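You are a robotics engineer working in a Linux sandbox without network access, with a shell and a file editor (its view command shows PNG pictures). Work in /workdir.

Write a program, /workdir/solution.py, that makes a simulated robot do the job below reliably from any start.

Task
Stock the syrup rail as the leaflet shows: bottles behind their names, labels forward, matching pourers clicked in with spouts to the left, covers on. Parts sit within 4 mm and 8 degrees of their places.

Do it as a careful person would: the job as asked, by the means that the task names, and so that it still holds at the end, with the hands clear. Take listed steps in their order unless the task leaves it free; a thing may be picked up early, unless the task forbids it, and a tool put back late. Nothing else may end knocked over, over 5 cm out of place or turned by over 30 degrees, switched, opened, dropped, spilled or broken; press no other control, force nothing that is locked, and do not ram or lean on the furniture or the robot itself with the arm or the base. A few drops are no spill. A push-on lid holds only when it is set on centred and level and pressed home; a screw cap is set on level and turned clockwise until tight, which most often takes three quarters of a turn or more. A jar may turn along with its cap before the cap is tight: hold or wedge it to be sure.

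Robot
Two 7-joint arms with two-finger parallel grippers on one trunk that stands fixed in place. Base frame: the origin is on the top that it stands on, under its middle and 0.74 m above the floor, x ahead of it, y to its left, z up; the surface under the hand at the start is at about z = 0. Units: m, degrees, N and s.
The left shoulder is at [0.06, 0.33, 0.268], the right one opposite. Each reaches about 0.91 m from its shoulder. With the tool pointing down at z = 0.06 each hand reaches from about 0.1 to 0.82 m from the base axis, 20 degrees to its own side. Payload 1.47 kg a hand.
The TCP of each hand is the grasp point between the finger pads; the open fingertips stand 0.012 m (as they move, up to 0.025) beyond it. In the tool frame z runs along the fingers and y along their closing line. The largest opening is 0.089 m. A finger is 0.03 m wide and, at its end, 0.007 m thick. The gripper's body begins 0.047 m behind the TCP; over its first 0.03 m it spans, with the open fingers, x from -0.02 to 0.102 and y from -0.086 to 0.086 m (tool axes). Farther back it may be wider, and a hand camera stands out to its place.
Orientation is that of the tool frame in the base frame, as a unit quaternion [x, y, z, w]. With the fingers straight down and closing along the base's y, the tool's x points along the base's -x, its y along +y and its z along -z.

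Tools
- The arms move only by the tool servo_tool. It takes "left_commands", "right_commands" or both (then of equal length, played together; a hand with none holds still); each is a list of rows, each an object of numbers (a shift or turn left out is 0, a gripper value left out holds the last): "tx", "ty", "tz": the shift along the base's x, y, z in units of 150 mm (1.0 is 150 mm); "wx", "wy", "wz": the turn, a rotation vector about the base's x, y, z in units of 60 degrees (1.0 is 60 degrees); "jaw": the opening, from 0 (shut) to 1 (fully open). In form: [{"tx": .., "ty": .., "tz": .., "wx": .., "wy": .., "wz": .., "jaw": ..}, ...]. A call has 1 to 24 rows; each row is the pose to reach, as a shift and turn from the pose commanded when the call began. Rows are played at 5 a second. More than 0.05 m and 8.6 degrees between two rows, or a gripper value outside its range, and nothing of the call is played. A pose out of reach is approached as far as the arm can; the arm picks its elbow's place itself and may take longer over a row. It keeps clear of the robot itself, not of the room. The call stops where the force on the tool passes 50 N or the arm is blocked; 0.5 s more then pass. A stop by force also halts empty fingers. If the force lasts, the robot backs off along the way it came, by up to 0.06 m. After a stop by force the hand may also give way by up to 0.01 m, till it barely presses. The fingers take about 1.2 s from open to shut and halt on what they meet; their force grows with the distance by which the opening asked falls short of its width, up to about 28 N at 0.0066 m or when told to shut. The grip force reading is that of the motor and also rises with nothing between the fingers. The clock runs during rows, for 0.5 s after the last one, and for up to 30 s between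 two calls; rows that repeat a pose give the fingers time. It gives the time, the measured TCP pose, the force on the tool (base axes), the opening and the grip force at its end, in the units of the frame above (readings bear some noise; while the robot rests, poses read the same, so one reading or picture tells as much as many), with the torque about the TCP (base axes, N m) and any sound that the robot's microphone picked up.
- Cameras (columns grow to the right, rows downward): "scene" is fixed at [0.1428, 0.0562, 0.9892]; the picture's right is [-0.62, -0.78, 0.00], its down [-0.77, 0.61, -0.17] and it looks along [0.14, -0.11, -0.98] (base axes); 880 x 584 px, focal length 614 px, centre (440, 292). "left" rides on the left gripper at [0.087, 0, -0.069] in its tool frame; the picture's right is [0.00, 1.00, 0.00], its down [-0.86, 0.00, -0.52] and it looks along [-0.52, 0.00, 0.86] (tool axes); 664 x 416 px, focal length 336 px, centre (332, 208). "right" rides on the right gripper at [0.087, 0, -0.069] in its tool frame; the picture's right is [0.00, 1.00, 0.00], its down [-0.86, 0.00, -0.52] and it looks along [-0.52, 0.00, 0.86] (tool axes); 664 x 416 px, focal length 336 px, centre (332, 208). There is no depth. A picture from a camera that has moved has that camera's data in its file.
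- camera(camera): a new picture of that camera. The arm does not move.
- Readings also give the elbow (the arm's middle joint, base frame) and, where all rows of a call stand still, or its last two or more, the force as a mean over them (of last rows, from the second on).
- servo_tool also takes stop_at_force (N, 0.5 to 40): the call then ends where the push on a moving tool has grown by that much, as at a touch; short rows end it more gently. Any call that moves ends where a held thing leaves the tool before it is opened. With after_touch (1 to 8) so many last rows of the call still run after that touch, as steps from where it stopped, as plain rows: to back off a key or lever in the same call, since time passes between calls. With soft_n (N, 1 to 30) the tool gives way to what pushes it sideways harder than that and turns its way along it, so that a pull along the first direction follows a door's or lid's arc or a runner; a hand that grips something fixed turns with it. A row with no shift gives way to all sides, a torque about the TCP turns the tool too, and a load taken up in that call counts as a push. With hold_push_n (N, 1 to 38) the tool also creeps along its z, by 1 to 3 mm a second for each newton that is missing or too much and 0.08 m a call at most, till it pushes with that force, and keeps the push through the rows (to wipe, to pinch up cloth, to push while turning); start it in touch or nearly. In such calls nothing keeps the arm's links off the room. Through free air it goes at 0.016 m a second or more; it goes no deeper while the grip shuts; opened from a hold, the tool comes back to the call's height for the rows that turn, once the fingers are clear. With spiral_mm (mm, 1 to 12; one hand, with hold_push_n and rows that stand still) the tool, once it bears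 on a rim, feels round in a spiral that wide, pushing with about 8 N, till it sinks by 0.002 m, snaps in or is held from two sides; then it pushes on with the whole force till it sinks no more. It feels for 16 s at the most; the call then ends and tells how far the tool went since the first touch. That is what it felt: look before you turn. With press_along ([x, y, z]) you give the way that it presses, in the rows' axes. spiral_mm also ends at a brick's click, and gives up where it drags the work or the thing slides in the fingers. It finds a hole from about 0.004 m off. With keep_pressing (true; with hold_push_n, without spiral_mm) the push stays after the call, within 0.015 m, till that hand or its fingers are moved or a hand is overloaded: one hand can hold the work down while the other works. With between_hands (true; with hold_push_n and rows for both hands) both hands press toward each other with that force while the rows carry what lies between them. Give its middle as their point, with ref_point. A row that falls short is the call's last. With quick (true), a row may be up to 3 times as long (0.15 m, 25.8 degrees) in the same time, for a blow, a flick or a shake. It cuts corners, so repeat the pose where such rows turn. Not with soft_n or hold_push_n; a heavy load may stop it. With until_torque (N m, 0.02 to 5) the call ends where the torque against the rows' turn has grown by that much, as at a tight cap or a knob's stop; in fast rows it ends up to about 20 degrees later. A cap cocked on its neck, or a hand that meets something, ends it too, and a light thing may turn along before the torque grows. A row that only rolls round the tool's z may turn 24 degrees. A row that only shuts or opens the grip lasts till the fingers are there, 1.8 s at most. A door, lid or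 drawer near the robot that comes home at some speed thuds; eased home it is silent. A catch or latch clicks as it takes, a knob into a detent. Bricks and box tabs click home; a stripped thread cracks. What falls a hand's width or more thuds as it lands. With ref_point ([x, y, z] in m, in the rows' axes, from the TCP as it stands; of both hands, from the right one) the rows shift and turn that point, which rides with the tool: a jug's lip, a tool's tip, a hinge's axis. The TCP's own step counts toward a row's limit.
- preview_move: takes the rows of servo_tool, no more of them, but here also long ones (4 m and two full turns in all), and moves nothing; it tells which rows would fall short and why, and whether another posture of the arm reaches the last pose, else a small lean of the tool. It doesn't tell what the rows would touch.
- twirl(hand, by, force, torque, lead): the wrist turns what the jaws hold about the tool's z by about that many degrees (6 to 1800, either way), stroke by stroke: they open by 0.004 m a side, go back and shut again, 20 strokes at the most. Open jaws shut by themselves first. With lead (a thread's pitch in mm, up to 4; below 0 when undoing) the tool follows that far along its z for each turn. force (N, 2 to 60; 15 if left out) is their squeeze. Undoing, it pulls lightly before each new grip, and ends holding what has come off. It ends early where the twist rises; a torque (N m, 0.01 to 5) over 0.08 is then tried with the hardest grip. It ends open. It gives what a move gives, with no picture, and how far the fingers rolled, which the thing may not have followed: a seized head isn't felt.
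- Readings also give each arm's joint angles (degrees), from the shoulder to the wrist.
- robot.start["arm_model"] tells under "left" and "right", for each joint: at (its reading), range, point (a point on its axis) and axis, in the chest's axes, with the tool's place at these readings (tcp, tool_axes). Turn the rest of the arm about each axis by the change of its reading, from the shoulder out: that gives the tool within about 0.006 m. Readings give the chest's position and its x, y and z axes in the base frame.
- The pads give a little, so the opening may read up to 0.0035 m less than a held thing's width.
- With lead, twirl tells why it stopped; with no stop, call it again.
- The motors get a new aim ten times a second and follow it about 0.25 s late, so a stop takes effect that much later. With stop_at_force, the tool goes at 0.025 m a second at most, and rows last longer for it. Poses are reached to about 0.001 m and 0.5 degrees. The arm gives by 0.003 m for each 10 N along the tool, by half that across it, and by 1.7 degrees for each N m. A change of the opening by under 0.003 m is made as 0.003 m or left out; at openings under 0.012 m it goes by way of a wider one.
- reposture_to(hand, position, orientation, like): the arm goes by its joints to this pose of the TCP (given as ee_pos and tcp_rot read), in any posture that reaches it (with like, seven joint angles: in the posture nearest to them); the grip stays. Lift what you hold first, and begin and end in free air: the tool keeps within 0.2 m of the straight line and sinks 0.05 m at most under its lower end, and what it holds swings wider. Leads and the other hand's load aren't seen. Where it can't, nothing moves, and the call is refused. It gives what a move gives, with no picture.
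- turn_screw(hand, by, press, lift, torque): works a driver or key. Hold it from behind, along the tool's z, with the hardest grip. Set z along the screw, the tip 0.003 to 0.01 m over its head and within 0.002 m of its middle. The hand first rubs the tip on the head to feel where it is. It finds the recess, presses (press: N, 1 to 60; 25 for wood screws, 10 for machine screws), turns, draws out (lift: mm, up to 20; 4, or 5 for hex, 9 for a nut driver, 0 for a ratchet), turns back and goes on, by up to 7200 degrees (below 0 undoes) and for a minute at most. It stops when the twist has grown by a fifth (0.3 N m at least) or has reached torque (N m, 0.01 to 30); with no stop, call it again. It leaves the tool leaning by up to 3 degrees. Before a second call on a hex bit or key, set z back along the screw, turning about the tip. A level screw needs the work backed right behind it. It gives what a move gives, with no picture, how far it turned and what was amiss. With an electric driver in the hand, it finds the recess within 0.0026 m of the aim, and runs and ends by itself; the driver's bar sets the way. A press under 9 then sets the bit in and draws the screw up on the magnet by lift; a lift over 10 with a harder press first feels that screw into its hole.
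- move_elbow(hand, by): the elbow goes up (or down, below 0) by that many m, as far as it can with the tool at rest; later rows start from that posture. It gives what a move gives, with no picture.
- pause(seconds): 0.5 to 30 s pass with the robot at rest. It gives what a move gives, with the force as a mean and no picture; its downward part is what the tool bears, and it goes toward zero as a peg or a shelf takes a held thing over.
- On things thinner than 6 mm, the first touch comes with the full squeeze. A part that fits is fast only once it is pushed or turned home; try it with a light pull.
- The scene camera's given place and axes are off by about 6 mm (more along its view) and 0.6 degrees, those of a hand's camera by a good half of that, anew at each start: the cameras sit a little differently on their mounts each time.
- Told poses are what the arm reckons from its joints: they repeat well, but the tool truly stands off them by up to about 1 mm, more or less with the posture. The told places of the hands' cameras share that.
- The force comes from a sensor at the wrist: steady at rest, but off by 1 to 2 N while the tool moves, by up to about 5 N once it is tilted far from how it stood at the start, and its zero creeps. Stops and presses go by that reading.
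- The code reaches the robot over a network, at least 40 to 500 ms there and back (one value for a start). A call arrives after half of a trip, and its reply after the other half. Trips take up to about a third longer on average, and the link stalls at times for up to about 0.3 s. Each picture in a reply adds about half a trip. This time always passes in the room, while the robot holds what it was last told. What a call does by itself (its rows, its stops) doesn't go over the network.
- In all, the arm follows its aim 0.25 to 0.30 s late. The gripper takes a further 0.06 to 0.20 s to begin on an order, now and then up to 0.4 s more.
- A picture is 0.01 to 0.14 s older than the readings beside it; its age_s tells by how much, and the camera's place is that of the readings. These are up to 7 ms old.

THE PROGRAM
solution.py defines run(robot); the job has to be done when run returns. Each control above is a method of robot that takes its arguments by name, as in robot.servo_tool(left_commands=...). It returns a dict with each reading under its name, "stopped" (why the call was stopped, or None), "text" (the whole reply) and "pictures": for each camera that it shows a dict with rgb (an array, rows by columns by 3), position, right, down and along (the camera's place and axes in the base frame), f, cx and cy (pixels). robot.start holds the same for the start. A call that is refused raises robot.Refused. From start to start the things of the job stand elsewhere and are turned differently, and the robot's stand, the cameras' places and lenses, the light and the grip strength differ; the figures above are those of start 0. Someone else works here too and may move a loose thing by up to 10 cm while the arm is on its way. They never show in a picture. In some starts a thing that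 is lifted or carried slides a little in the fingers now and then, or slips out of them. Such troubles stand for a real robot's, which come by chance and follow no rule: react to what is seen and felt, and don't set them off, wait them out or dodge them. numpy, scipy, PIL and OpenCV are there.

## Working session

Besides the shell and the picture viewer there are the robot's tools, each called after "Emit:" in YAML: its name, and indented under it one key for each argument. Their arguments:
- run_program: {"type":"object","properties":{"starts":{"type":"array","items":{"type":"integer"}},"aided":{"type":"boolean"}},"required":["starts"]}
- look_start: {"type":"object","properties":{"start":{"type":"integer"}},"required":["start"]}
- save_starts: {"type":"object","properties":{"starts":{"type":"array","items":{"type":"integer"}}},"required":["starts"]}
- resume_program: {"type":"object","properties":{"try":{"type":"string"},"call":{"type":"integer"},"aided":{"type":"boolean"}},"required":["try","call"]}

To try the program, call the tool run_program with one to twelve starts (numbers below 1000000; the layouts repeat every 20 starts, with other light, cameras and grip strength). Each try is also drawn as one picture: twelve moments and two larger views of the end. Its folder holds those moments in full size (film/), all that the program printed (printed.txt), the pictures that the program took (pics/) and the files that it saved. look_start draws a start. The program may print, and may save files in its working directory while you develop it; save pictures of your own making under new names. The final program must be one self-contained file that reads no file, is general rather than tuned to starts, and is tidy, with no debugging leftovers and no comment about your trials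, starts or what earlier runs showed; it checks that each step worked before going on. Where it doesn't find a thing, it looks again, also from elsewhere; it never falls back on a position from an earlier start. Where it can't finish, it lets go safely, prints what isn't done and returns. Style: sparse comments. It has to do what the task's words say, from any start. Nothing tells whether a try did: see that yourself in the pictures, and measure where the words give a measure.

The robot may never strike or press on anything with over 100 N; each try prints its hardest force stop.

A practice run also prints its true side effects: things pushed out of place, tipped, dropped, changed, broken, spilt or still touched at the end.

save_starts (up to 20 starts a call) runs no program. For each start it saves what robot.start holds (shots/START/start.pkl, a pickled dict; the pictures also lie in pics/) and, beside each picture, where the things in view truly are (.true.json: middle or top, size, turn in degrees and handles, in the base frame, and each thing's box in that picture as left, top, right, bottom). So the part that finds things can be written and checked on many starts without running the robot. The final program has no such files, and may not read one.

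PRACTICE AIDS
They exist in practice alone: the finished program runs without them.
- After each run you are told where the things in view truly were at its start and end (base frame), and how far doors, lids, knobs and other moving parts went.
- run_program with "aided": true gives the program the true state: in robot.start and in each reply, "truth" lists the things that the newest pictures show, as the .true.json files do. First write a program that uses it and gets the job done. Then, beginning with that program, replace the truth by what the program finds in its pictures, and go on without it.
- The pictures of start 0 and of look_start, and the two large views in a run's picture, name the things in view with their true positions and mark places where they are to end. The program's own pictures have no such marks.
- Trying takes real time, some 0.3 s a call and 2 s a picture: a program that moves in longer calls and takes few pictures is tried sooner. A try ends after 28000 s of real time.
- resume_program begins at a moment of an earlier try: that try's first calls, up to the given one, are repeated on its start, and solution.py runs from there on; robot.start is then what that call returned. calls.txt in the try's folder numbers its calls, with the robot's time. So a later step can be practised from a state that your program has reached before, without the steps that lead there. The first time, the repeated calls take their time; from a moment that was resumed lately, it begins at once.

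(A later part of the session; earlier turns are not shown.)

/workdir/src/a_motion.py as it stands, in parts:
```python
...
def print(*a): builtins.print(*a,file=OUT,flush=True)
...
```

View /workdir/v/chk3020.png

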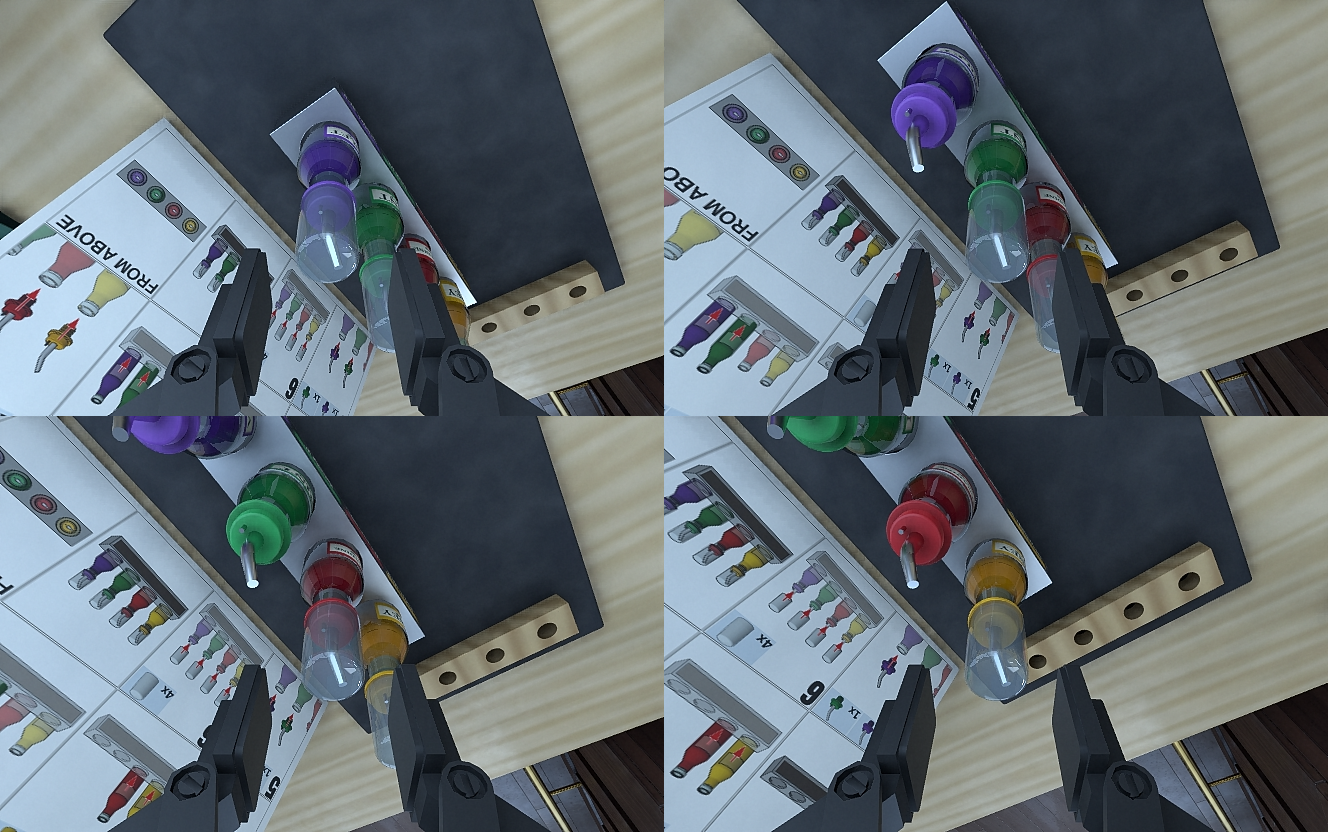

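Emit:
run_program:
  starts: [3032,3033,3034,3035,3036,3037,3038,3039,48211,150004,627340,881901]

```text
start 3032: the program ran to its end; ended at 866 s after 674 calls; force stops 0; side effects: none; picture: runs/061_start3032/film.png
truly, at the start (base frame, m): small honey bottle middle [0.203, -0.147, 0.08], turned -50.0 degrees; dust cover middle [0.26, -0.365, 0.039], turned -90.0 degrees; small grenadine bottle middle [0.211, -0.23, 0.08], turned -115.0 degrees; dust cover middle [0.272, -0.301, 0.039], turned -90.0 degrees; small mint bottle middle [0.211, 0.02, 0.08], turned -75.0 degrees; dust cover middle [0.33, -0.365, 0.039], turned -90.0 degrees; small violet bottle middle [0.201, -0.063, 0.08], turned -140.0 degrees; dust cover middle [0.342, -0.301, 0.039], turned -90.0 degrees; yellow pourer middle [0.324, 0.13, 0.051], turned -20.0 degrees; red pourer middle [0.266, 0.13, 0.051], turned 110.0 degrees; green pourer middle [0.382, 0.13, 0.051], turned -150.0 degrees; purple pourer middle [0.208, 0.13, 0.051], turned 40.0 degrees; syrup leaflet middle [0.575, -0.105, 0.133], turned -90.0 degrees; syrup rail middle [0.35, -0.105, 0.037], turned -90.0 degrees; pourer block middle [0.295, 0.13, 0.023], turned -90.0 degrees; black prep board middle [0.305, -0.105, 0.006], turned -90.0 degrees
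truly, at the end (base frame, m): small honey bottle middle [0.35, -0.001, 0.088], turned -91.0 degrees; dust cover middle [0.349, -0.211, 0.186], turned -78.0 degrees; small grenadine bottle middle [0.349, -0.071, 0.088], turned -90.0 degrees; dust cover middle [0.349, -0.071, 0.186], turned -72.0 degrees; small mint bottle middle [0.349, -0.141, 0.088], turned -91.0 degrees; dust cover middle [0.349, -0.14, 0.186], turned -89.0 degrees; small violet bottle middle [0.349, -0.211, 0.088], turned -90.0 degrees; dust cover middle [0.35, -0.001, 0.186], turned -73.0 degrees; yellow pourer middle [0.35, -0.001, 0.173], turned -89.0 degrees; red pourer middle [0.349, -0.071, 0.173], turned -90.0 degrees; green pourer middle [0.349, -0.141, 0.173], turned -91.0 degrees; purple pourer middle [0.349, -0.211, 0.173], turned -93.0 degrees; pourer block middle [0.295, 0.13, 0.023], turned -90.0 degrees

start 3033: the program ran to its end; ended at 742 s after 574 calls; force stops 0; side effects: none; picture: runs/061_start3033/film.png
truly, at the start (base frame, m): small honey bottle middle [0.203, -0.147, 0.08], turned -50.0 degrees; dust cover middle [0.26, -0.365, 0.039], turned -90.0 degrees; small grenadine bottle middle [0.211, -0.23, 0.08], turned -115.0 degrees; dust cover middle [0.272, -0.301, 0.039], turned -90.0 degrees; small mint bottle middle [0.211, 0.02, 0.08], turned -75.0 degrees; dust cover middle [0.33, -0.365, 0.039], turned -90.0 degrees; small violet bottle middle [0.201, -0.063, 0.08], turned -140.0 degrees; dust cover middle [0.342, -0.301, 0.039], turned -90.0 degrees; yellow pourer middle [0.324, 0.13, 0.051], turned -20.0 degrees; red pourer middle [0.266, 0.13, 0.051], turned 110.0 degrees; green pourer middle [0.382, 0.13, 0.051], turned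 -150.0 degrees; purple pourer middle [0.208, 0.13, 0.051], turned 40.0 degrees; syrup leaflet middle [0.575, -0.105, 0.133], turned -90.0 degrees; syrup rail middle [0.35, -0.105, 0.037], turned -90.0 degrees; pourer block middle [0.295, 0.13, 0.023], turned -90.0 degrees; black prep board middle [0.305, -0.105, 0.006], turned -90.0 degrees
truly, at the end (base frame, m): small honey bottle middle [0.349, -0.001, 0.088], turned -90.0 degrees; dust cover middle [0.349, -0.21, 0.186], turned -77.0 degrees; small grenadine bottle middle [0.349, -0.071, 0.088], turned -93.0 degrees; dust cover middle [0.349, -0.14, 0.186], turned -76.0 degrees; small mint bottle middle [0.349, -0.14, 0.088], turned -91.0 degrees; dust cover middle [0.349, -0.071, 0.186], turned -77.0 degrees; small violet bottle middle [0.349, -0.211, 0.088], turned -89.0 degrees; dust cover middle [0.349, -0.001, 0.186], turned -80.0 degrees; yellow pourer middle [0.349, -0.001, 0.173], turned -90.0 degrees; red pourer middle [0.349, -0.071, 0.173], turned -88.0 degrees; green pourer middle [0.349, -0.14, 0.173], turned -89.0 degrees; purple pourer middle [0.349, -0.211, 0.173], turned -89.0 degrees; pourer block middle [0.295, 0.13, 0.023], turned -90.0 degrees

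start 3034: the program ran to its end; ended at 793 s after 629 calls; force stops 0; side effects: none; picture: runs/061_start3034/film.png
truly, at the start (base frame, m): small honey bottle middle [0.203, -0.147, 0.08], turned -50.0 degrees; dust cover middle [0.26, -0.365, 0.039], turned -90.0 degrees; small grenadine bottle middle [0.211, -0.23, 0.08], turned -115.0 degrees; dust cover middle [0.272, -0.301, 0.039], turned -90.0 degrees; small mint bottle middle [0.211, 0.02, 0.08], turned -75.0 degrees; dust cover middle [0.33, -0.365, 0.039], turned -90.0 degrees; small violet bottle middle [0.201, -0.063, 0.08], turned -140.0 degrees; dust cover middle [0.342, -0.301, 0.039], turned -90.0 degrees; yellow pourer middle [0.324, 0.13, 0.051], turned -20.0 degrees; red pourer middle [0.266, 0.13, 0.051], turned 110.0 degrees; green pourer middle [0.382, 0.13, 0.051], turned -150.0 degrees; purple pourer middle [0.208, 0.13, 0.051], turned 40.0 degrees; syrup leaflet middle [0.575, -0.105, 0.133], turned -90.0 degrees; syrup rail middle [0.35, -0.105, 0.037], turned -90.0 degrees; black prep board middle [0.305, -0.105, 0.006], turned -90.0 degrees; pourer block middle [0.295, 0.13, 0.023], turned -90.0 degrees
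truly, at the end (base frame, m): small honey bottle middle [0.35, 0.0, 0.088], turned -90.0 degrees; dust cover middle [0.35, -0.21, 0.186], turned -77.0 degrees; small grenadine bottle middle [0.349, -0.071, 0.088], turned -91.0 degrees; dust cover middle [0.349, -0.142, 0.186], turned -76.0 degrees; small mint bottle middle [0.349, -0.141, 0.088], turned -89.0 degrees; dust cover middle [0.349, -0.07, 0.186], turned -80.0 degrees; small violet bottle middle [0.35, -0.21, 0.088], turned -89.0 degrees; dust cover middle [0.349, 0.0, 0.186], turned -73.0 degrees; yellow pourer middle [0.35, 0.0, 0.173], turned -89.0 degrees; red pourer middle [0.349, -0.071, 0.173], turned -91.0 degrees; green pourer middle [0.349, -0.141, 0.173], turned -91.0 degrees; purple pourer middle [0.35, -0.21, 0.173], turned -88.0 degrees; pourer block middle [0.295, 0.13, 0.023], turned -90.0 degrees

start 3035: the program ran to its end; ended at 975 s after 599 calls; force stops 0; side effects: none; picture: runs/061_start3035/film.png
truly, at the start (base frame, m): small honey bottle middle [0.203, -0.147, 0.08], turned -50.0 degrees; dust cover middle [0.26, -0.365, 0.039], turned -90.0 degrees; small grenadine bottle middle [0.211, -0.23, 0.08], turned -115.0 degrees; dust cover middle [0.272, -0.301, 0.039], turned -90.0 degrees; small mint bottle middle [0.211, 0.02, 0.08], turned -75.0 degrees; dust cover middle [0.33, -0.365, 0.039], turned -90.0 degrees; small violet bottle middle [0.201, -0.063, 0.08], turned -140.0 degrees; dust cover middle [0.342, -0.301, 0.039], turned -90.0 degrees; yellow pourer middle [0.324, 0.13, 0.051], turned -20.0 degrees; red pourer middle [0.266, 0.13, 0.051], turned 110.0 degrees; green pourer middle [0.382, 0.13, 0.051], turned -150.0 degrees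; purple pourer middle [0.208, 0.13, 0.051], turned 40.0 degrees; syrup leaflet middle [0.575, -0.105, 0.133], turned -90.0 degrees; syrup rail middle [0.35, -0.105, 0.037], turned -90.0 degrees; black prep board middle [0.305, -0.105, 0.006], turned -90.0 degrees; pourer block middle [0.295, 0.13, 0.023], turned -90.0 degrees
truly, at the end (base frame, m): small honey bottle middle [0.349, -0.001, 0.088], turned -91.0 degrees; dust cover middle [0.35, -0.211, 0.186], turned -78.0 degrees; small grenadine bottle middle [0.351, -0.071, 0.088], turned -92.0 degrees; dust cover middle [0.35, -0.071, 0.186], turned -72.0 degrees; small mint bottle middle [0.349, -0.141, 0.088], turned -93.0 degrees; dust cover middle [0.349, -0.141, 0.186], turned -80.0 degrees; small violet bottle middle [0.35, -0.211, 0.088], turned -91.0 degrees; dust cover middle [0.349, -0.001, 0.186], turned -73.0 degrees; yellow pourer middle [0.349, -0.001, 0.173], turned -92.0 degrees; red pourer middle [0.351, -0.071, 0.173], turned -89.0 degrees; green pourer middle [0.349, -0.141, 0.173], turned -90.0 degrees; purple pourer middle [0.35, -0.211, 0.173], turned -89.0 degrees; pourer block middle [0.295, 0.13, 0.023], turned -90.0 degrees

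start 3036: the program ran to its end; ended at 966 s after 712 calls; force stops 0; side effects: none; picture: runs/061_start3036/film.png
truly, at the start (base frame, m): small honey bottle middle [0.203, -0.147, 0.08], turned -50.0 degrees; dust cover middle [0.26, -0.365, 0.039], turned -90.0 degrees; small grenadine bottle middle [0.211, -0.23, 0.08], turned -115.0 degrees; dust cover middle [0.272, -0.301, 0.039], turned -90.0 degrees; small mint bottle middle [0.211, 0.02, 0.08], turned -75.0 degrees; dust cover middle [0.33, -0.365, 0.039], turned -90.0 degrees; small violet bottle middle [0.201, -0.063, 0.08], turned -140.0 degrees; dust cover middle [0.342, -0.301, 0.039], turned -90.0 degrees; yellow pourer middle [0.324, 0.13, 0.051], turned -20.0 degrees; red pourer middle [0.266, 0.13, 0.051], turned 110.0 degrees; green pourer middle [0.382, 0.13, 0.051], turned -150.0 degrees; purple pourer middle [0.208, 0.13, 0.051], turned 40.0 degrees; syrup leaflet middle [0.575, -0.105, 0.133], turned -90.0 degrees; syrup rail middle [0.35, -0.105, 0.037], turned -90.0 degrees; pourer block middle [0.295, 0.13, 0.023], turned -90.0 degrees; black prep board middle [0.305, -0.105, 0.006], turned -90.0 degrees
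truly, at the end (base frame, m): small honey bottle middle [0.349, 0.0, 0.088], turned -90.0 degrees; dust cover middle [0.348, -0.209, 0.186], turned -78.0 degrees; small grenadine bottle middle [0.349, -0.07, 0.088], turned -92.0 degrees; dust cover middle [0.349, -0.07, 0.186], turned -73.0 degrees; small mint bottle middle [0.349, -0.14, 0.088], turned -91.0 degrees; dust cover middle [0.349, -0.14, 0.186], turned -80.0 degrees; small violet bottle middle [0.349, -0.21, 0.088], turned -90.0 degrees; dust cover middle [0.349, 0.0, 0.186], turned -70.0 degrees; yellow pourer middle [0.349, 0.0, 0.173], turned -87.0 degrees; red pourer middle [0.349, -0.07, 0.173], turned -90.0 degrees; green pourer middle [0.349, -0.14, 0.173], turned -88.0 degrees; purple pourer middle [0.349, -0.21, 0.173], turned -88.0 degrees; pourer block middle [0.295, 0.131, 0.023], turned -90.0 degrees

start 3037: the program ran to its end; ended at 1431 s after 814 calls; force stops 0; side effects: none; picture: runs/061_start3037/film.png
truly, at the start (base frame, m): small honey bottle middle [0.203, -0.147, 0.08], turned -50.0 degrees; dust cover middle [0.26, -0.365, 0.039], turned -90.0 degrees; small grenadine bottle middle [0.211, -0.23, 0.08], turned -115.0 degrees; dust cover middle [0.272, -0.301, 0.039], turned -90.0 degrees; small mint bottle middle [0.211, 0.02, 0.08], turned -75.0 degrees; dust cover middle [0.33, -0.365, 0.039], turned -90.0 degrees; small violet bottle middle [0.201, -0.063, 0.08], turned -140.0 degrees; dust cover middle [0.342, -0.301, 0.039], turned -90.0 degrees; yellow pourer middle [0.324, 0.13, 0.051], turned -20.0 degrees; red pourer middle [0.266, 0.13, 0.051], turned 110.0 degrees; green pourer middle [0.382, 0.13, 0.051], turned -150.0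 degrees; purple pourer middle [0.208, 0.13, 0.051], turned 40.0 degrees; syrup leaflet middle [0.575, -0.105, 0.133], turned -90.0 degrees; syrup rail middle [0.35, -0.105, 0.037], turned -90.0 degrees; pourer block middle [0.295, 0.13, 0.023], turned -90.0 degrees; black prep board middle [0.305, -0.105, 0.006], turned -90.0 degrees
truly, at the end (base frame, m): small honey bottle middle [0.35, -0.001, 0.088], turned -91.0 degrees; dust cover middle [0.35, -0.211, 0.186], turned -77.0 degrees; small grenadine bottle middle [0.351, -0.07, 0.088], turned -90.0 degrees; dust cover middle [0.349, -0.14, 0.186], turned -77.0 degrees; small mint bottle middle [0.349, -0.14, 0.088], turned -91.0 degrees; dust cover middle [0.351, -0.069, 0.186], turned -19.0 degrees; small violet bottle middle [0.35, -0.211, 0.088], turned -87.0 degrees; dust cover middle [0.35, -0.001, 0.186], turned -73.0 degrees; yellow pourer middle [0.35, -0.001, 0.173], turned -91.0 degrees; red pourer middle [0.351, -0.07, 0.173], turned -90.0 degrees; green pourer middle [0.349, -0.14, 0.173], turned -93.0 degrees; purple pourer middle [0.35, -0.211, 0.173], turned -89.0 degrees; pourer block middle [0.295, 0.13, 0.023], turned -90.0 degrees

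start 3038: the program ran to its end; ended at 808 s after 592 calls; force stops 0; side effects: none; picture: runs/061_start3038/film.png
truly, at the start (base frame, m): small honey bottle middle [0.203, -0.147, 0.08], turned -50.0 degrees; dust cover middle [0.26, -0.365, 0.039], turned -90.0 degrees; small grenadine bottle middle [0.211, -0.23, 0.08], turned -115.0 degrees; dust cover middle [0.272, -0.301, 0.039], turned -90.0 degrees; small mint bottle middle [0.211, 0.02, 0.08], turned -75.0 degrees; dust cover middle [0.33, -0.365, 0.039], turned -90.0 degrees; small violet bottle middle [0.201, -0.063, 0.08], turned -140.0 degrees; dust cover middle [0.342, -0.301, 0.039], turned -90.0 degrees; yellow pourer middle [0.324, 0.13, 0.051], turned -20.0 degrees; red pourer middle [0.266, 0.13, 0.051], turned 110.0 degrees; green pourer middle [0.382, 0.13, 0.051], turned -150.0 degrees; purple pourer middle [0.208, 0.13, 0.051], turned 40.0 degrees; syrup leaflet middle [0.575, -0.105, 0.133], turned -90.0 degrees; syrup rail middle [0.35, -0.105, 0.037], turned -90.0 degrees; pourer block middle [0.295, 0.13, 0.023], turned -90.0 degrees; black prep board middle [0.305, -0.105, 0.006], turned -90.0 degrees
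truly, at the end (base frame, m): small honey bottle middle [0.35, -0.001, 0.088], turned -91.0 degrees; dust cover middle [0.349, -0.21, 0.186], turned -77.0 degrees; small grenadine bottle middle [0.35, -0.071, 0.088], turned -91.0 degrees; dust cover middle [0.349, -0.141, 0.186], turned -76.0 degrees; small mint bottle middle [0.349, -0.141, 0.088], turned -92.0 degrees; dust cover middle [0.35, -0.071, 0.186], turned -76.0 degrees; small violet bottle middle [0.349, -0.21, 0.088], turned -91.0 degrees; dust cover middle [0.35, -0.001, 0.186], turned -74.0 degrees; yellow pourer middle [0.35, -0.001, 0.173], turned -92.0 degrees; red pourer middle [0.35, -0.071, 0.173], turned -91.0 degrees; green pourer middle [0.349, -0.141, 0.173], turned -90.0 degrees; purple pourer middle [0.349, -0.21, 0.173], turned -91.0 degrees; pourer block middle [0.295, 0.13, 0.023], turned -90.0 degrees

start 3039: the program ran to its end; ended at 773 s after 573 calls; force stops 0; side effects: none; picture: runs/061_start3039/film.png
truly, at the start (base frame, m): small honey bottle middle [0.203, -0.147, 0.08], turned -50.0 degrees; dust cover middle [0.26, -0.365, 0.039], turned -90.0 degrees; small grenadine bottle middle [0.211, -0.23, 0.08], turned -115.0 degrees; dust cover middle [0.272, -0.301, 0.039], turned -90.0 degrees; small mint bottle middle [0.211, 0.02, 0.08], turned -75.0 degrees; dust cover middle [0.33, -0.365, 0.039], turned -90.0 degrees; small violet bottle middle [0.201, -0.063, 0.08], turned -140.0 degrees; dust cover middle [0.342, -0.301, 0.039], turned -90.0 degrees; yellow pourer middle [0.324, 0.13, 0.051], turned -20.0 degrees; red pourer middle [0.266, 0.13, 0.051], turned 110.0 degrees; green pourer middle [0.382, 0.13, 0.051], turned -150.0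 degrees; purple pourer middle [0.208, 0.13, 0.051], turned 40.0 degrees; syrup leaflet middle [0.575, -0.105, 0.133], turned -90.0 degrees; syrup rail middle [0.35, -0.105, 0.037], turned -90.0 degrees; pourer block middle [0.295, 0.13, 0.023], turned -90.0 degrees; black prep board middle [0.305, -0.105, 0.006], turned -90.0 degrees
truly, at the end (base frame, m): small honey bottle middle [0.351, -0.001, 0.088], turned -89.0 degrees; dust cover middle [0.35, -0.211, 0.186], turned -77.0 degrees; small grenadine bottle middle [0.35, -0.071, 0.088], turned -90.0 degrees; dust cover middle [0.349, -0.141, 0.186], turned -76.0 degrees; small mint bottle middle [0.349, -0.141, 0.088], turned -91.0 degrees; dust cover middle [0.349, -0.07, 0.186], turned -76.0 degrees; small violet bottle middle [0.35, -0.211, 0.088], turned -90.0 degrees; dust cover middle [0.351, -0.001, 0.186], turned -73.0 degrees; yellow pourer middle [0.351, -0.001, 0.173], turned -88.0 degrees; red pourer middle [0.35, -0.071, 0.173], turned -89.0 degrees; green pourer middle [0.349, -0.141, 0.173], turned -90.0 degrees; purple pourer middle [0.35, -0.211, 0.173], turned -87.0 degrees; pourer block middle [0.295, 0.13, 0.023], turned -90.0 degrees

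start 48211: the program ran to its end; ended at 721 s after 567 calls; force stops 0; side effects: none; picture: runs/061_start48211/film.png
truly, at the start (base frame, m): small honey bottle middle [0.203, -0.147, 0.08], turned -50.0 degrees; dust cover middle [0.271, -0.375, 0.039], turned -179.0 degrees; small grenadine bottle middle [0.211, -0.23, 0.08], turned -115.0 degrees; dust cover middle [0.255, -0.315, 0.039], turned -25.0 degrees; small mint bottle middle [0.211, 0.02, 0.08], turned -75.0 degrees; dust cover middle [0.33, -0.365, 0.039], turned -90.0 degrees; small violet bottle middle [0.201, -0.063, 0.08], turned -140.0 degrees; dust cover middle [0.342, -0.301, 0.039], turned -90.0 degrees; yellow pourer middle [0.324, 0.13, 0.051], turned -20.0 degrees; red pourer middle [0.266, 0.13, 0.051], turned 110.0 degrees; green pourer middle [0.382, 0.13, 0.051], turned -150.0 degrees; purple pourer middle [0.208, 0.13, 0.051], turned 40.0 degrees; pourer block middle [0.295, 0.13, 0.023], turned -90.0 degrees; syrup rail middle [0.35, -0.105, 0.037], turned -90.0 degrees; syrup leaflet middle [0.575, -0.105, 0.133], turned -90.0 degrees; black prep board middle [0.305, -0.105, 0.006], turned -90.0 degrees
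truly, at the end (base frame, m): small honey bottle middle [0.35, -0.001, 0.088], turned -90.0 degrees; dust cover middle [0.35, -0.209, 0.186], turned -167.0 degrees; small grenadine bottle middle [0.351, -0.07, 0.088], turned -92.0 degrees; dust cover middle [0.35, -0.001, 0.186], turned -1.0 degrees; small mint bottle middle [0.349, -0.141, 0.088], turned -90.0 degrees; dust cover middle [0.349, -0.14, 0.186], turned -61.0 degrees; small violet bottle middle [0.351, -0.21, 0.088], turned -90.0 degrees; dust cover middle [0.351, -0.07, 0.186], turned -78.0 degrees; yellow pourer middle [0.35, -0.001, 0.173], turned -87.0 degrees; red pourer middle [0.351, -0.07, 0.173], turned -92.0 degrees; green pourer middle [0.349, -0.141, 0.173], turned -90.0 degrees; purple pourer middle [0.351, -0.21, 0.173], turned -90.0 degrees; pourer block middle [0.295, 0.13, 0.023], turned -90.0 degrees

start 150004: the program ran to its end; ended at 983 s after 678 calls; force stops 0; side effects: none; picture: runs/061_start150004/film.png
truly, at the start (base frame, m): small honey bottle middle [0.253, -0.147, 0.08], turned -50.0 degrees; dust cover middle [0.31, -0.365, 0.039], turned -90.0 degrees; small grenadine bottle middle [0.261, -0.23, 0.08], turned -115.0 degrees; dust cover middle [0.322, -0.301, 0.039], turned -90.0 degrees; small mint bottle middle [0.261, 0.02, 0.08], turned -75.0 degrees; dust cover middle [0.38, -0.365, 0.039], turned -90.0 degrees; small violet bottle middle [0.251, -0.063, 0.08], turned -140.0 degrees; dust cover middle [0.392, -0.301, 0.039], turned -90.0 degrees; yellow pourer middle [0.374, 0.13, 0.051], turned -20.0 degrees; red pourer middle [0.316, 0.13, 0.051], turned 110.0 degrees; green pourer middle [0.432, 0.13, 0.051], turned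 -150.0 degrees; purple pourer middle [0.258, 0.13, 0.051], turned 40.0 degrees; pourer block middle [0.345, 0.13, 0.023], turned -90.0 degrees; syrup rail middle [0.4, -0.105, 0.037], turned -90.0 degrees; black prep board middle [0.355, -0.105, 0.006], turned -90.0 degrees; syrup leaflet middle [0.625, -0.105, 0.133], turned -90.0 degrees
truly, at the end (base frame, m): small honey bottle middle [0.401, -0.001, 0.088], turned -91.0 degrees; dust cover middle [0.4, -0.069, 0.186], turned -69.0 degrees; small grenadine bottle middle [0.4, -0.07, 0.088], turned -91.0 degrees; dust cover middle [0.4, -0.141, 0.186], turned -84.0 degrees; small mint bottle middle [0.401, -0.141, 0.088], turned -91.0 degrees; dust cover middle [0.401, -0.21, 0.186], turned -82.0 degrees; small violet bottle middle [0.401, -0.211, 0.088], turned -89.0 degrees; dust cover middle [0.401, -0.001, 0.186], turned -73.0 degrees; yellow pourer middle [0.401, -0.001, 0.173], turned -88.0 degrees; red pourer middle [0.4, -0.07, 0.173], turned -91.0 degrees; green pourer middle [0.401, -0.141, 0.173], turned -92.0 degrees; purple pourer middle [0.401, -0.211, 0.173], turned -90.0 degrees; pourer block middle [0.345, 0.13, 0.023], turned -90.0 degrees

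start 627340: the program ran to its end; ended at 767 s after 584 calls; force stops 0; side effects: none; picture: runs/061_start627340/film.png
truly, at the start (base frame, m): small honey bottle middle [0.253, -0.097, 0.08], turned -50.0 degrees; dust cover middle [0.31, -0.315, 0.039], turned -90.0 degrees; small grenadine bottle middle [0.261, -0.18, 0.08], turned -115.0 degrees; dust cover middle [0.322, -0.251, 0.039], turned -90.0 degrees; small mint bottle middle [0.261, 0.07, 0.08], turned -75.0 degrees; dust cover middle [0.369, -0.332, 0.039], turned -142.0 degrees; small violet bottle middle [0.251, -0.013, 0.08], turned -140.0 degrees; dust cover middle [0.392, -0.251, 0.039], turned -90.0 degrees; yellow pourer middle [0.374, 0.18, 0.051], turned -20.0 degrees; red pourer middle [0.316, 0.18, 0.051], turned 110.0 degrees; green pourer middle [0.432, 0.18, 0.051], turned -150.0 degrees; purple pourer middle [0.258, 0.18, 0.051], turned 40.0 degrees; pourer block middle [0.345, 0.18, 0.023], turned -90.0 degrees; syrup rail middle [0.4, -0.055, 0.037], turned -90.0 degrees; black prep board middle [0.355, -0.055, 0.006], turned -90.0 degrees; syrup leaflet middle [0.625, -0.055, 0.133], turned -90.0 degrees
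truly, at the end (base frame, m): small honey bottle middle [0.399, 0.05, 0.088], turned -90.0 degrees; dust cover middle [0.399, -0.09, 0.186], turned -72.0 degrees; small grenadine bottle middle [0.4, -0.02, 0.088], turned -90.0 degrees; dust cover middle [0.4, -0.02, 0.186], turned -70.0 degrees; small mint bottle middle [0.399, -0.09, 0.088], turned -89.0 degrees; dust cover middle [0.399, -0.159, 0.186], turned -131.0 degrees; small violet bottle middle [0.399, -0.16, 0.088], turned -88.0 degrees; dust cover middle [0.4, 0.05, 0.186], turned -69.0 degrees; yellow pourer middle [0.399, 0.05, 0.173], turned -88.0 degrees; red pourer middle [0.4, -0.02, 0.173], turned -89.0 degrees; green pourer middle [0.399, -0.09, 0.173], turned -88.0 degrees; purple pourer middle [0.399, -0.16, 0.173], turned -88.0 degrees; pourer block middle [0.345, 0.18, 0.023], turned -90.0 degrees

start 881901: the program ran to its end; ended at 767 s after 618 calls; force stops 0; side effects: none; picture: runs/061_start881901/film.png
truly, at the start (base frame, m): small honey bottle middle [0.253, -0.097, 0.08], turned -50.0 degrees; dust cover middle [0.303, -0.321, 0.039], turned -123.0 degrees; small grenadine bottle middle [0.261, -0.18, 0.08], turned -115.0 degrees; dust cover middle [0.322, -0.251, 0.039], turned -90.0 degrees; small mint bottle middle [0.261, 0.07, 0.08], turned -75.0 degrees; dust cover middle [0.38, -0.315, 0.039], turned -90.0 degrees; small violet bottle middle [0.251, -0.013, 0.08], turned -140.0 degrees; dust cover middle [0.392, -0.251, 0.039], turned -90.0 degrees; yellow pourer middle [0.374, 0.18, 0.051], turned -20.0 degrees; red pourer middle [0.316, 0.18, 0.051], turned 110.0 degrees; green pourer middle [0.432, 0.18, 0.051], turned -150.0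 degrees; purple pourer middle [0.258, 0.18, 0.051], turned 40.0 degrees; pourer block middle [0.345, 0.18, 0.023], turned -90.0 degrees; syrup rail middle [0.4, -0.055, 0.037], turned -90.0 degrees; black prep board middle [0.355, -0.055, 0.006], turned -90.0 degrees; syrup leaflet middle [0.625, -0.055, 0.133], turned -90.0 degrees
truly, at the end (base frame, m): small honey bottle middle [0.399, 0.051, 0.088], turned -90.0 degrees; dust cover middle [0.401, -0.161, 0.186], turned -109.0 degrees; small grenadine bottle middle [0.4, -0.021, 0.088], turned -89.0 degrees; dust cover middle [0.4, -0.021, 0.186], turned -70.0 degrees; small mint bottle middle [0.401, -0.091, 0.088], turned -92.0 degrees; dust cover middle [0.401, -0.091, 0.186], turned -77.0 degrees; small violet bottle middle [0.401, -0.161, 0.088], turned -89.0 degrees; dust cover middle [0.399, 0.051, 0.186], turned -69.0 degrees; yellow pourer middle [0.399, 0.051, 0.173], turned -88.0 degrees; red pourer middle [0.4, -0.021, 0.173], turned -91.0 degrees; green pourer middle [0.401, -0.091, 0.173], turned -91.0 degrees; purple pourer middle [0.401, -0.161, 0.173], turned -91.0 degrees; pourer block middle [0.344, 0.18, 0.023], turned -90.0 degrees
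```

```bash
cd /workdir && cp solution.py final_v2.py && for d in runs/06[01]_*; do n=$(grep -c reposture_to $d/calls.txt); echo "$d reposture $((n-1)) at: $(grep reposture_to $d/calls.txt | tail -n +2 | awk '{printf "%s(%ss) ",$1,$2}') printed: $(cat $d/printed.txt | head -c 200)"; done; head -3 runs/061_start3037/calls.txt; cat runs/061_start3037/pics/$(ls runs/061_start3037/pics | grep json | tail -1)
```

```text
runs/060_start3020 reposture 0 at:  printed: 
runs/060_start3021 reposture 7 at: 464(625.4s) 484(653.1s) 504(676.2s) 524(704.5s) 565(759.4s) 586(784.6s) 686(918.5s)  printed: 
runs/060_start3022 reposture 2 at: 533(838.7s) 602(963.0s)  printed: 
runs/060_start3023 reposture 0 at:  printed: 
runs/060_start3024 reposture 0 at:  printed: 
runs/060_start3025 reposture 2 at: 150(189.0s) 416(523.6s)  printed: 
runs/060_start3026 reposture 0 at:  printed: 
runs/060_start3027 reposture 3 at: 452(651.9s) 472(681.9s) 549(790.1s)  printed: 
runs/060_start3028 reposture 0 at:  printed: 
runs/060_start3029 reposture 1 at: 531(879.0s)  printed: 
runs/060_start3030 reposture 0 at:  printed: 
runs/060_start3031 reposture 0 at:  printed: 
runs/061_start150004 reposture 6 at: 490(675.6s) 560(797.6s) 577(834.1s) 588(850.2s) 629(907.1s) 646(936.6s)  printed: 
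runs/061_start3032 reposture 5 at: 414(520.3s) 429(538.9s) 446(576.0s) 457(591.2s) 474(628.0s)  printed: 
runs/061_start3033 reposture 0 at:  printed: 
runs/061_start3034 reposture 1 at: 114(150.0s)  printed: 
runs/061_start3035 reposture 0 at:  printed: 
runs/061_start3036 reposture 6 at: 200(268.6s) 502(663.5s) 529(711.1s) 546(746.2s) 557(761.7s) 598(813.5s)  printed: 
runs/061_start3037 reposture 16 at: 187(310.7s) 201(334.3s) 220(383.2s) 231(403.2s) 248(446.1s) 258(461.9s) 272(486.7s) 289(528.7s) 300(550.6s) 317(591.8s) 328(612.2s) 648(1135.3s) 672(1184.7s) 690(1228.6s) 701(1247.3s) 742(1310.7s)  printed: 
runs/061_start3038 reposture 0 at:  printed: 
runs/061_start3039 reposture 0 at:  printed: 
runs/061_start48211 reposture 0 at:  printed: 
runs/061_start627340 reposture 0 at:  printed: 
runs/061_start881901 reposture 3 at: 334(415.1s) 418(517.0s) 452(566.4s)  printed: 
1 2.2 s servo_tool
2 6.5 s servo_tool
3 8.6 s servo_tool
{"position": [0.2868, -0.2986, 0.3347], "right": [-0.8192, 0.5734, 0.0017], "down": [0.4916, 0.7008, 0.5168], "along": [0.2952, 0.4242, -0.8561], "f": 336.1, "cx": 332.0, "cy": 208.0, "age_s": 0.029}
```

```bash
cd /workdir && cat > trouble.py <<'E'
import sys,glob
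from PIL import Image,ImageDraw
def sheet(runs,out,before=1,after=2,W=332,H=208,cols=5):
    tiles=[]
    for d in runs:
        calls=[l.split() for l in open(d+'/calls.txt')]
        pics=[p for p in sorted(glob.glob(d+'/pics/*_left.png'),key=lambda p:int(p.split('/')[-1].split('_')[0])) if '/000_' not in p]
        cams=[(int(c[0]),float(c[1])) for c in calls if c[3]=='camera']
        assert len(cams)==len(pics),(len(cams),len(pics))
        rep=[int(c[0]) for c in calls if c[3]=='reposture_to'][1:]
        idx=[]
        for r in rep:
            k=sum(c[0]<r for c in cams)
            idx+=[i for i in range(k-before,min(k+after,len(cams))) if i not in idx]
        for i in idx:
            im=Image.open(pics[i]).resize((W,H)); ImageDraw.Draw(im).text((3,3),f'{d.split("start")[1]} c{cams[i][0]} {cams[i][1]:.0f}s'+(' R' if any(cams[i][0]<r<(cams[i+1][0] if i+1<len(cams) else 1e9) for r in rep) else ''),fill=(255,0,255)); tiles.append(im)
    S=Image.new('RGB',(W*cols,H*((len(tiles)+cols-1)//cols)))
    for i,t in enumerate(tiles): S.paste(t,((i%cols)*W,(i//cols)*H))
    S.save(out); print(len(tiles))
if __name__=='__main__':
    sheet([glob.glob(f'runs/{a}')[0] for a in sys.argv[2:]],sys.argv[1],1,1)
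E
python3 trouble.py v/tr1.png 061_start3037
```

```text
22
```

View /workdir/v/tr1.png

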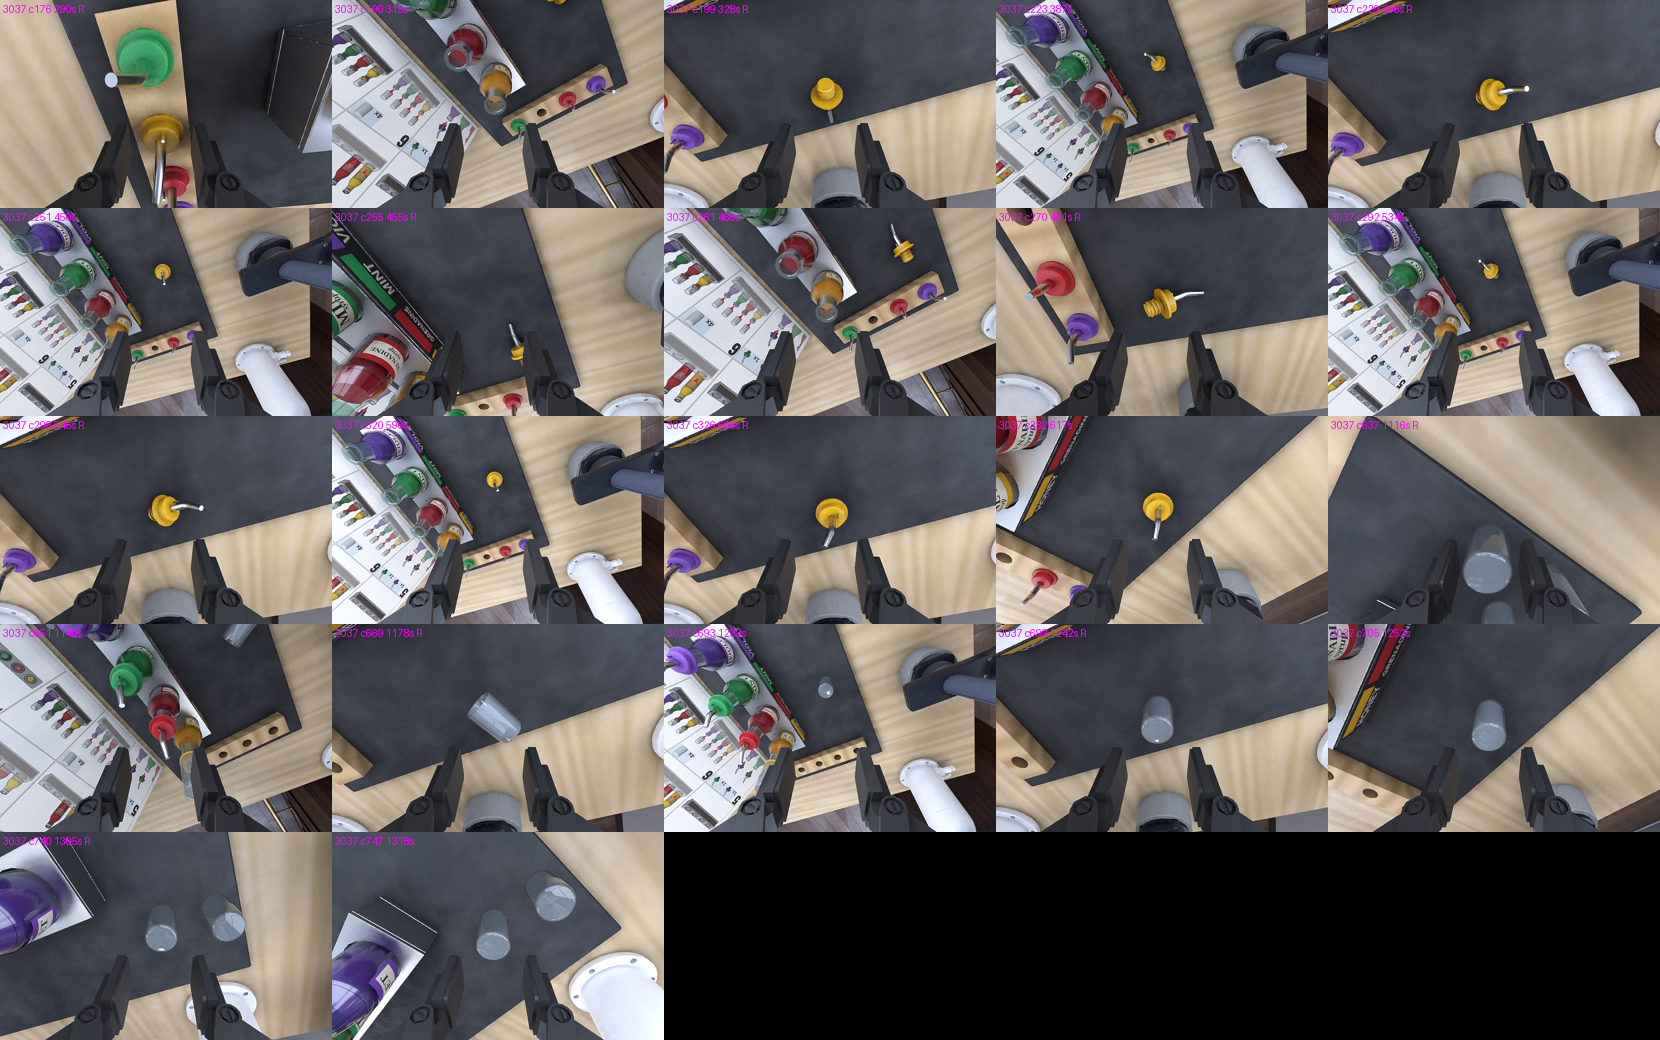

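```bash
cd /workdir && python3 trouble.py v/tr2.png 060_start3021 060_start3022 060_start3025 060_start3027 060_start3029 && python3 trouble.py v/tr3.png 061_start150004 061_start3032 061_start3034 061_start3036 061_start881901
```

```text
30
34
```

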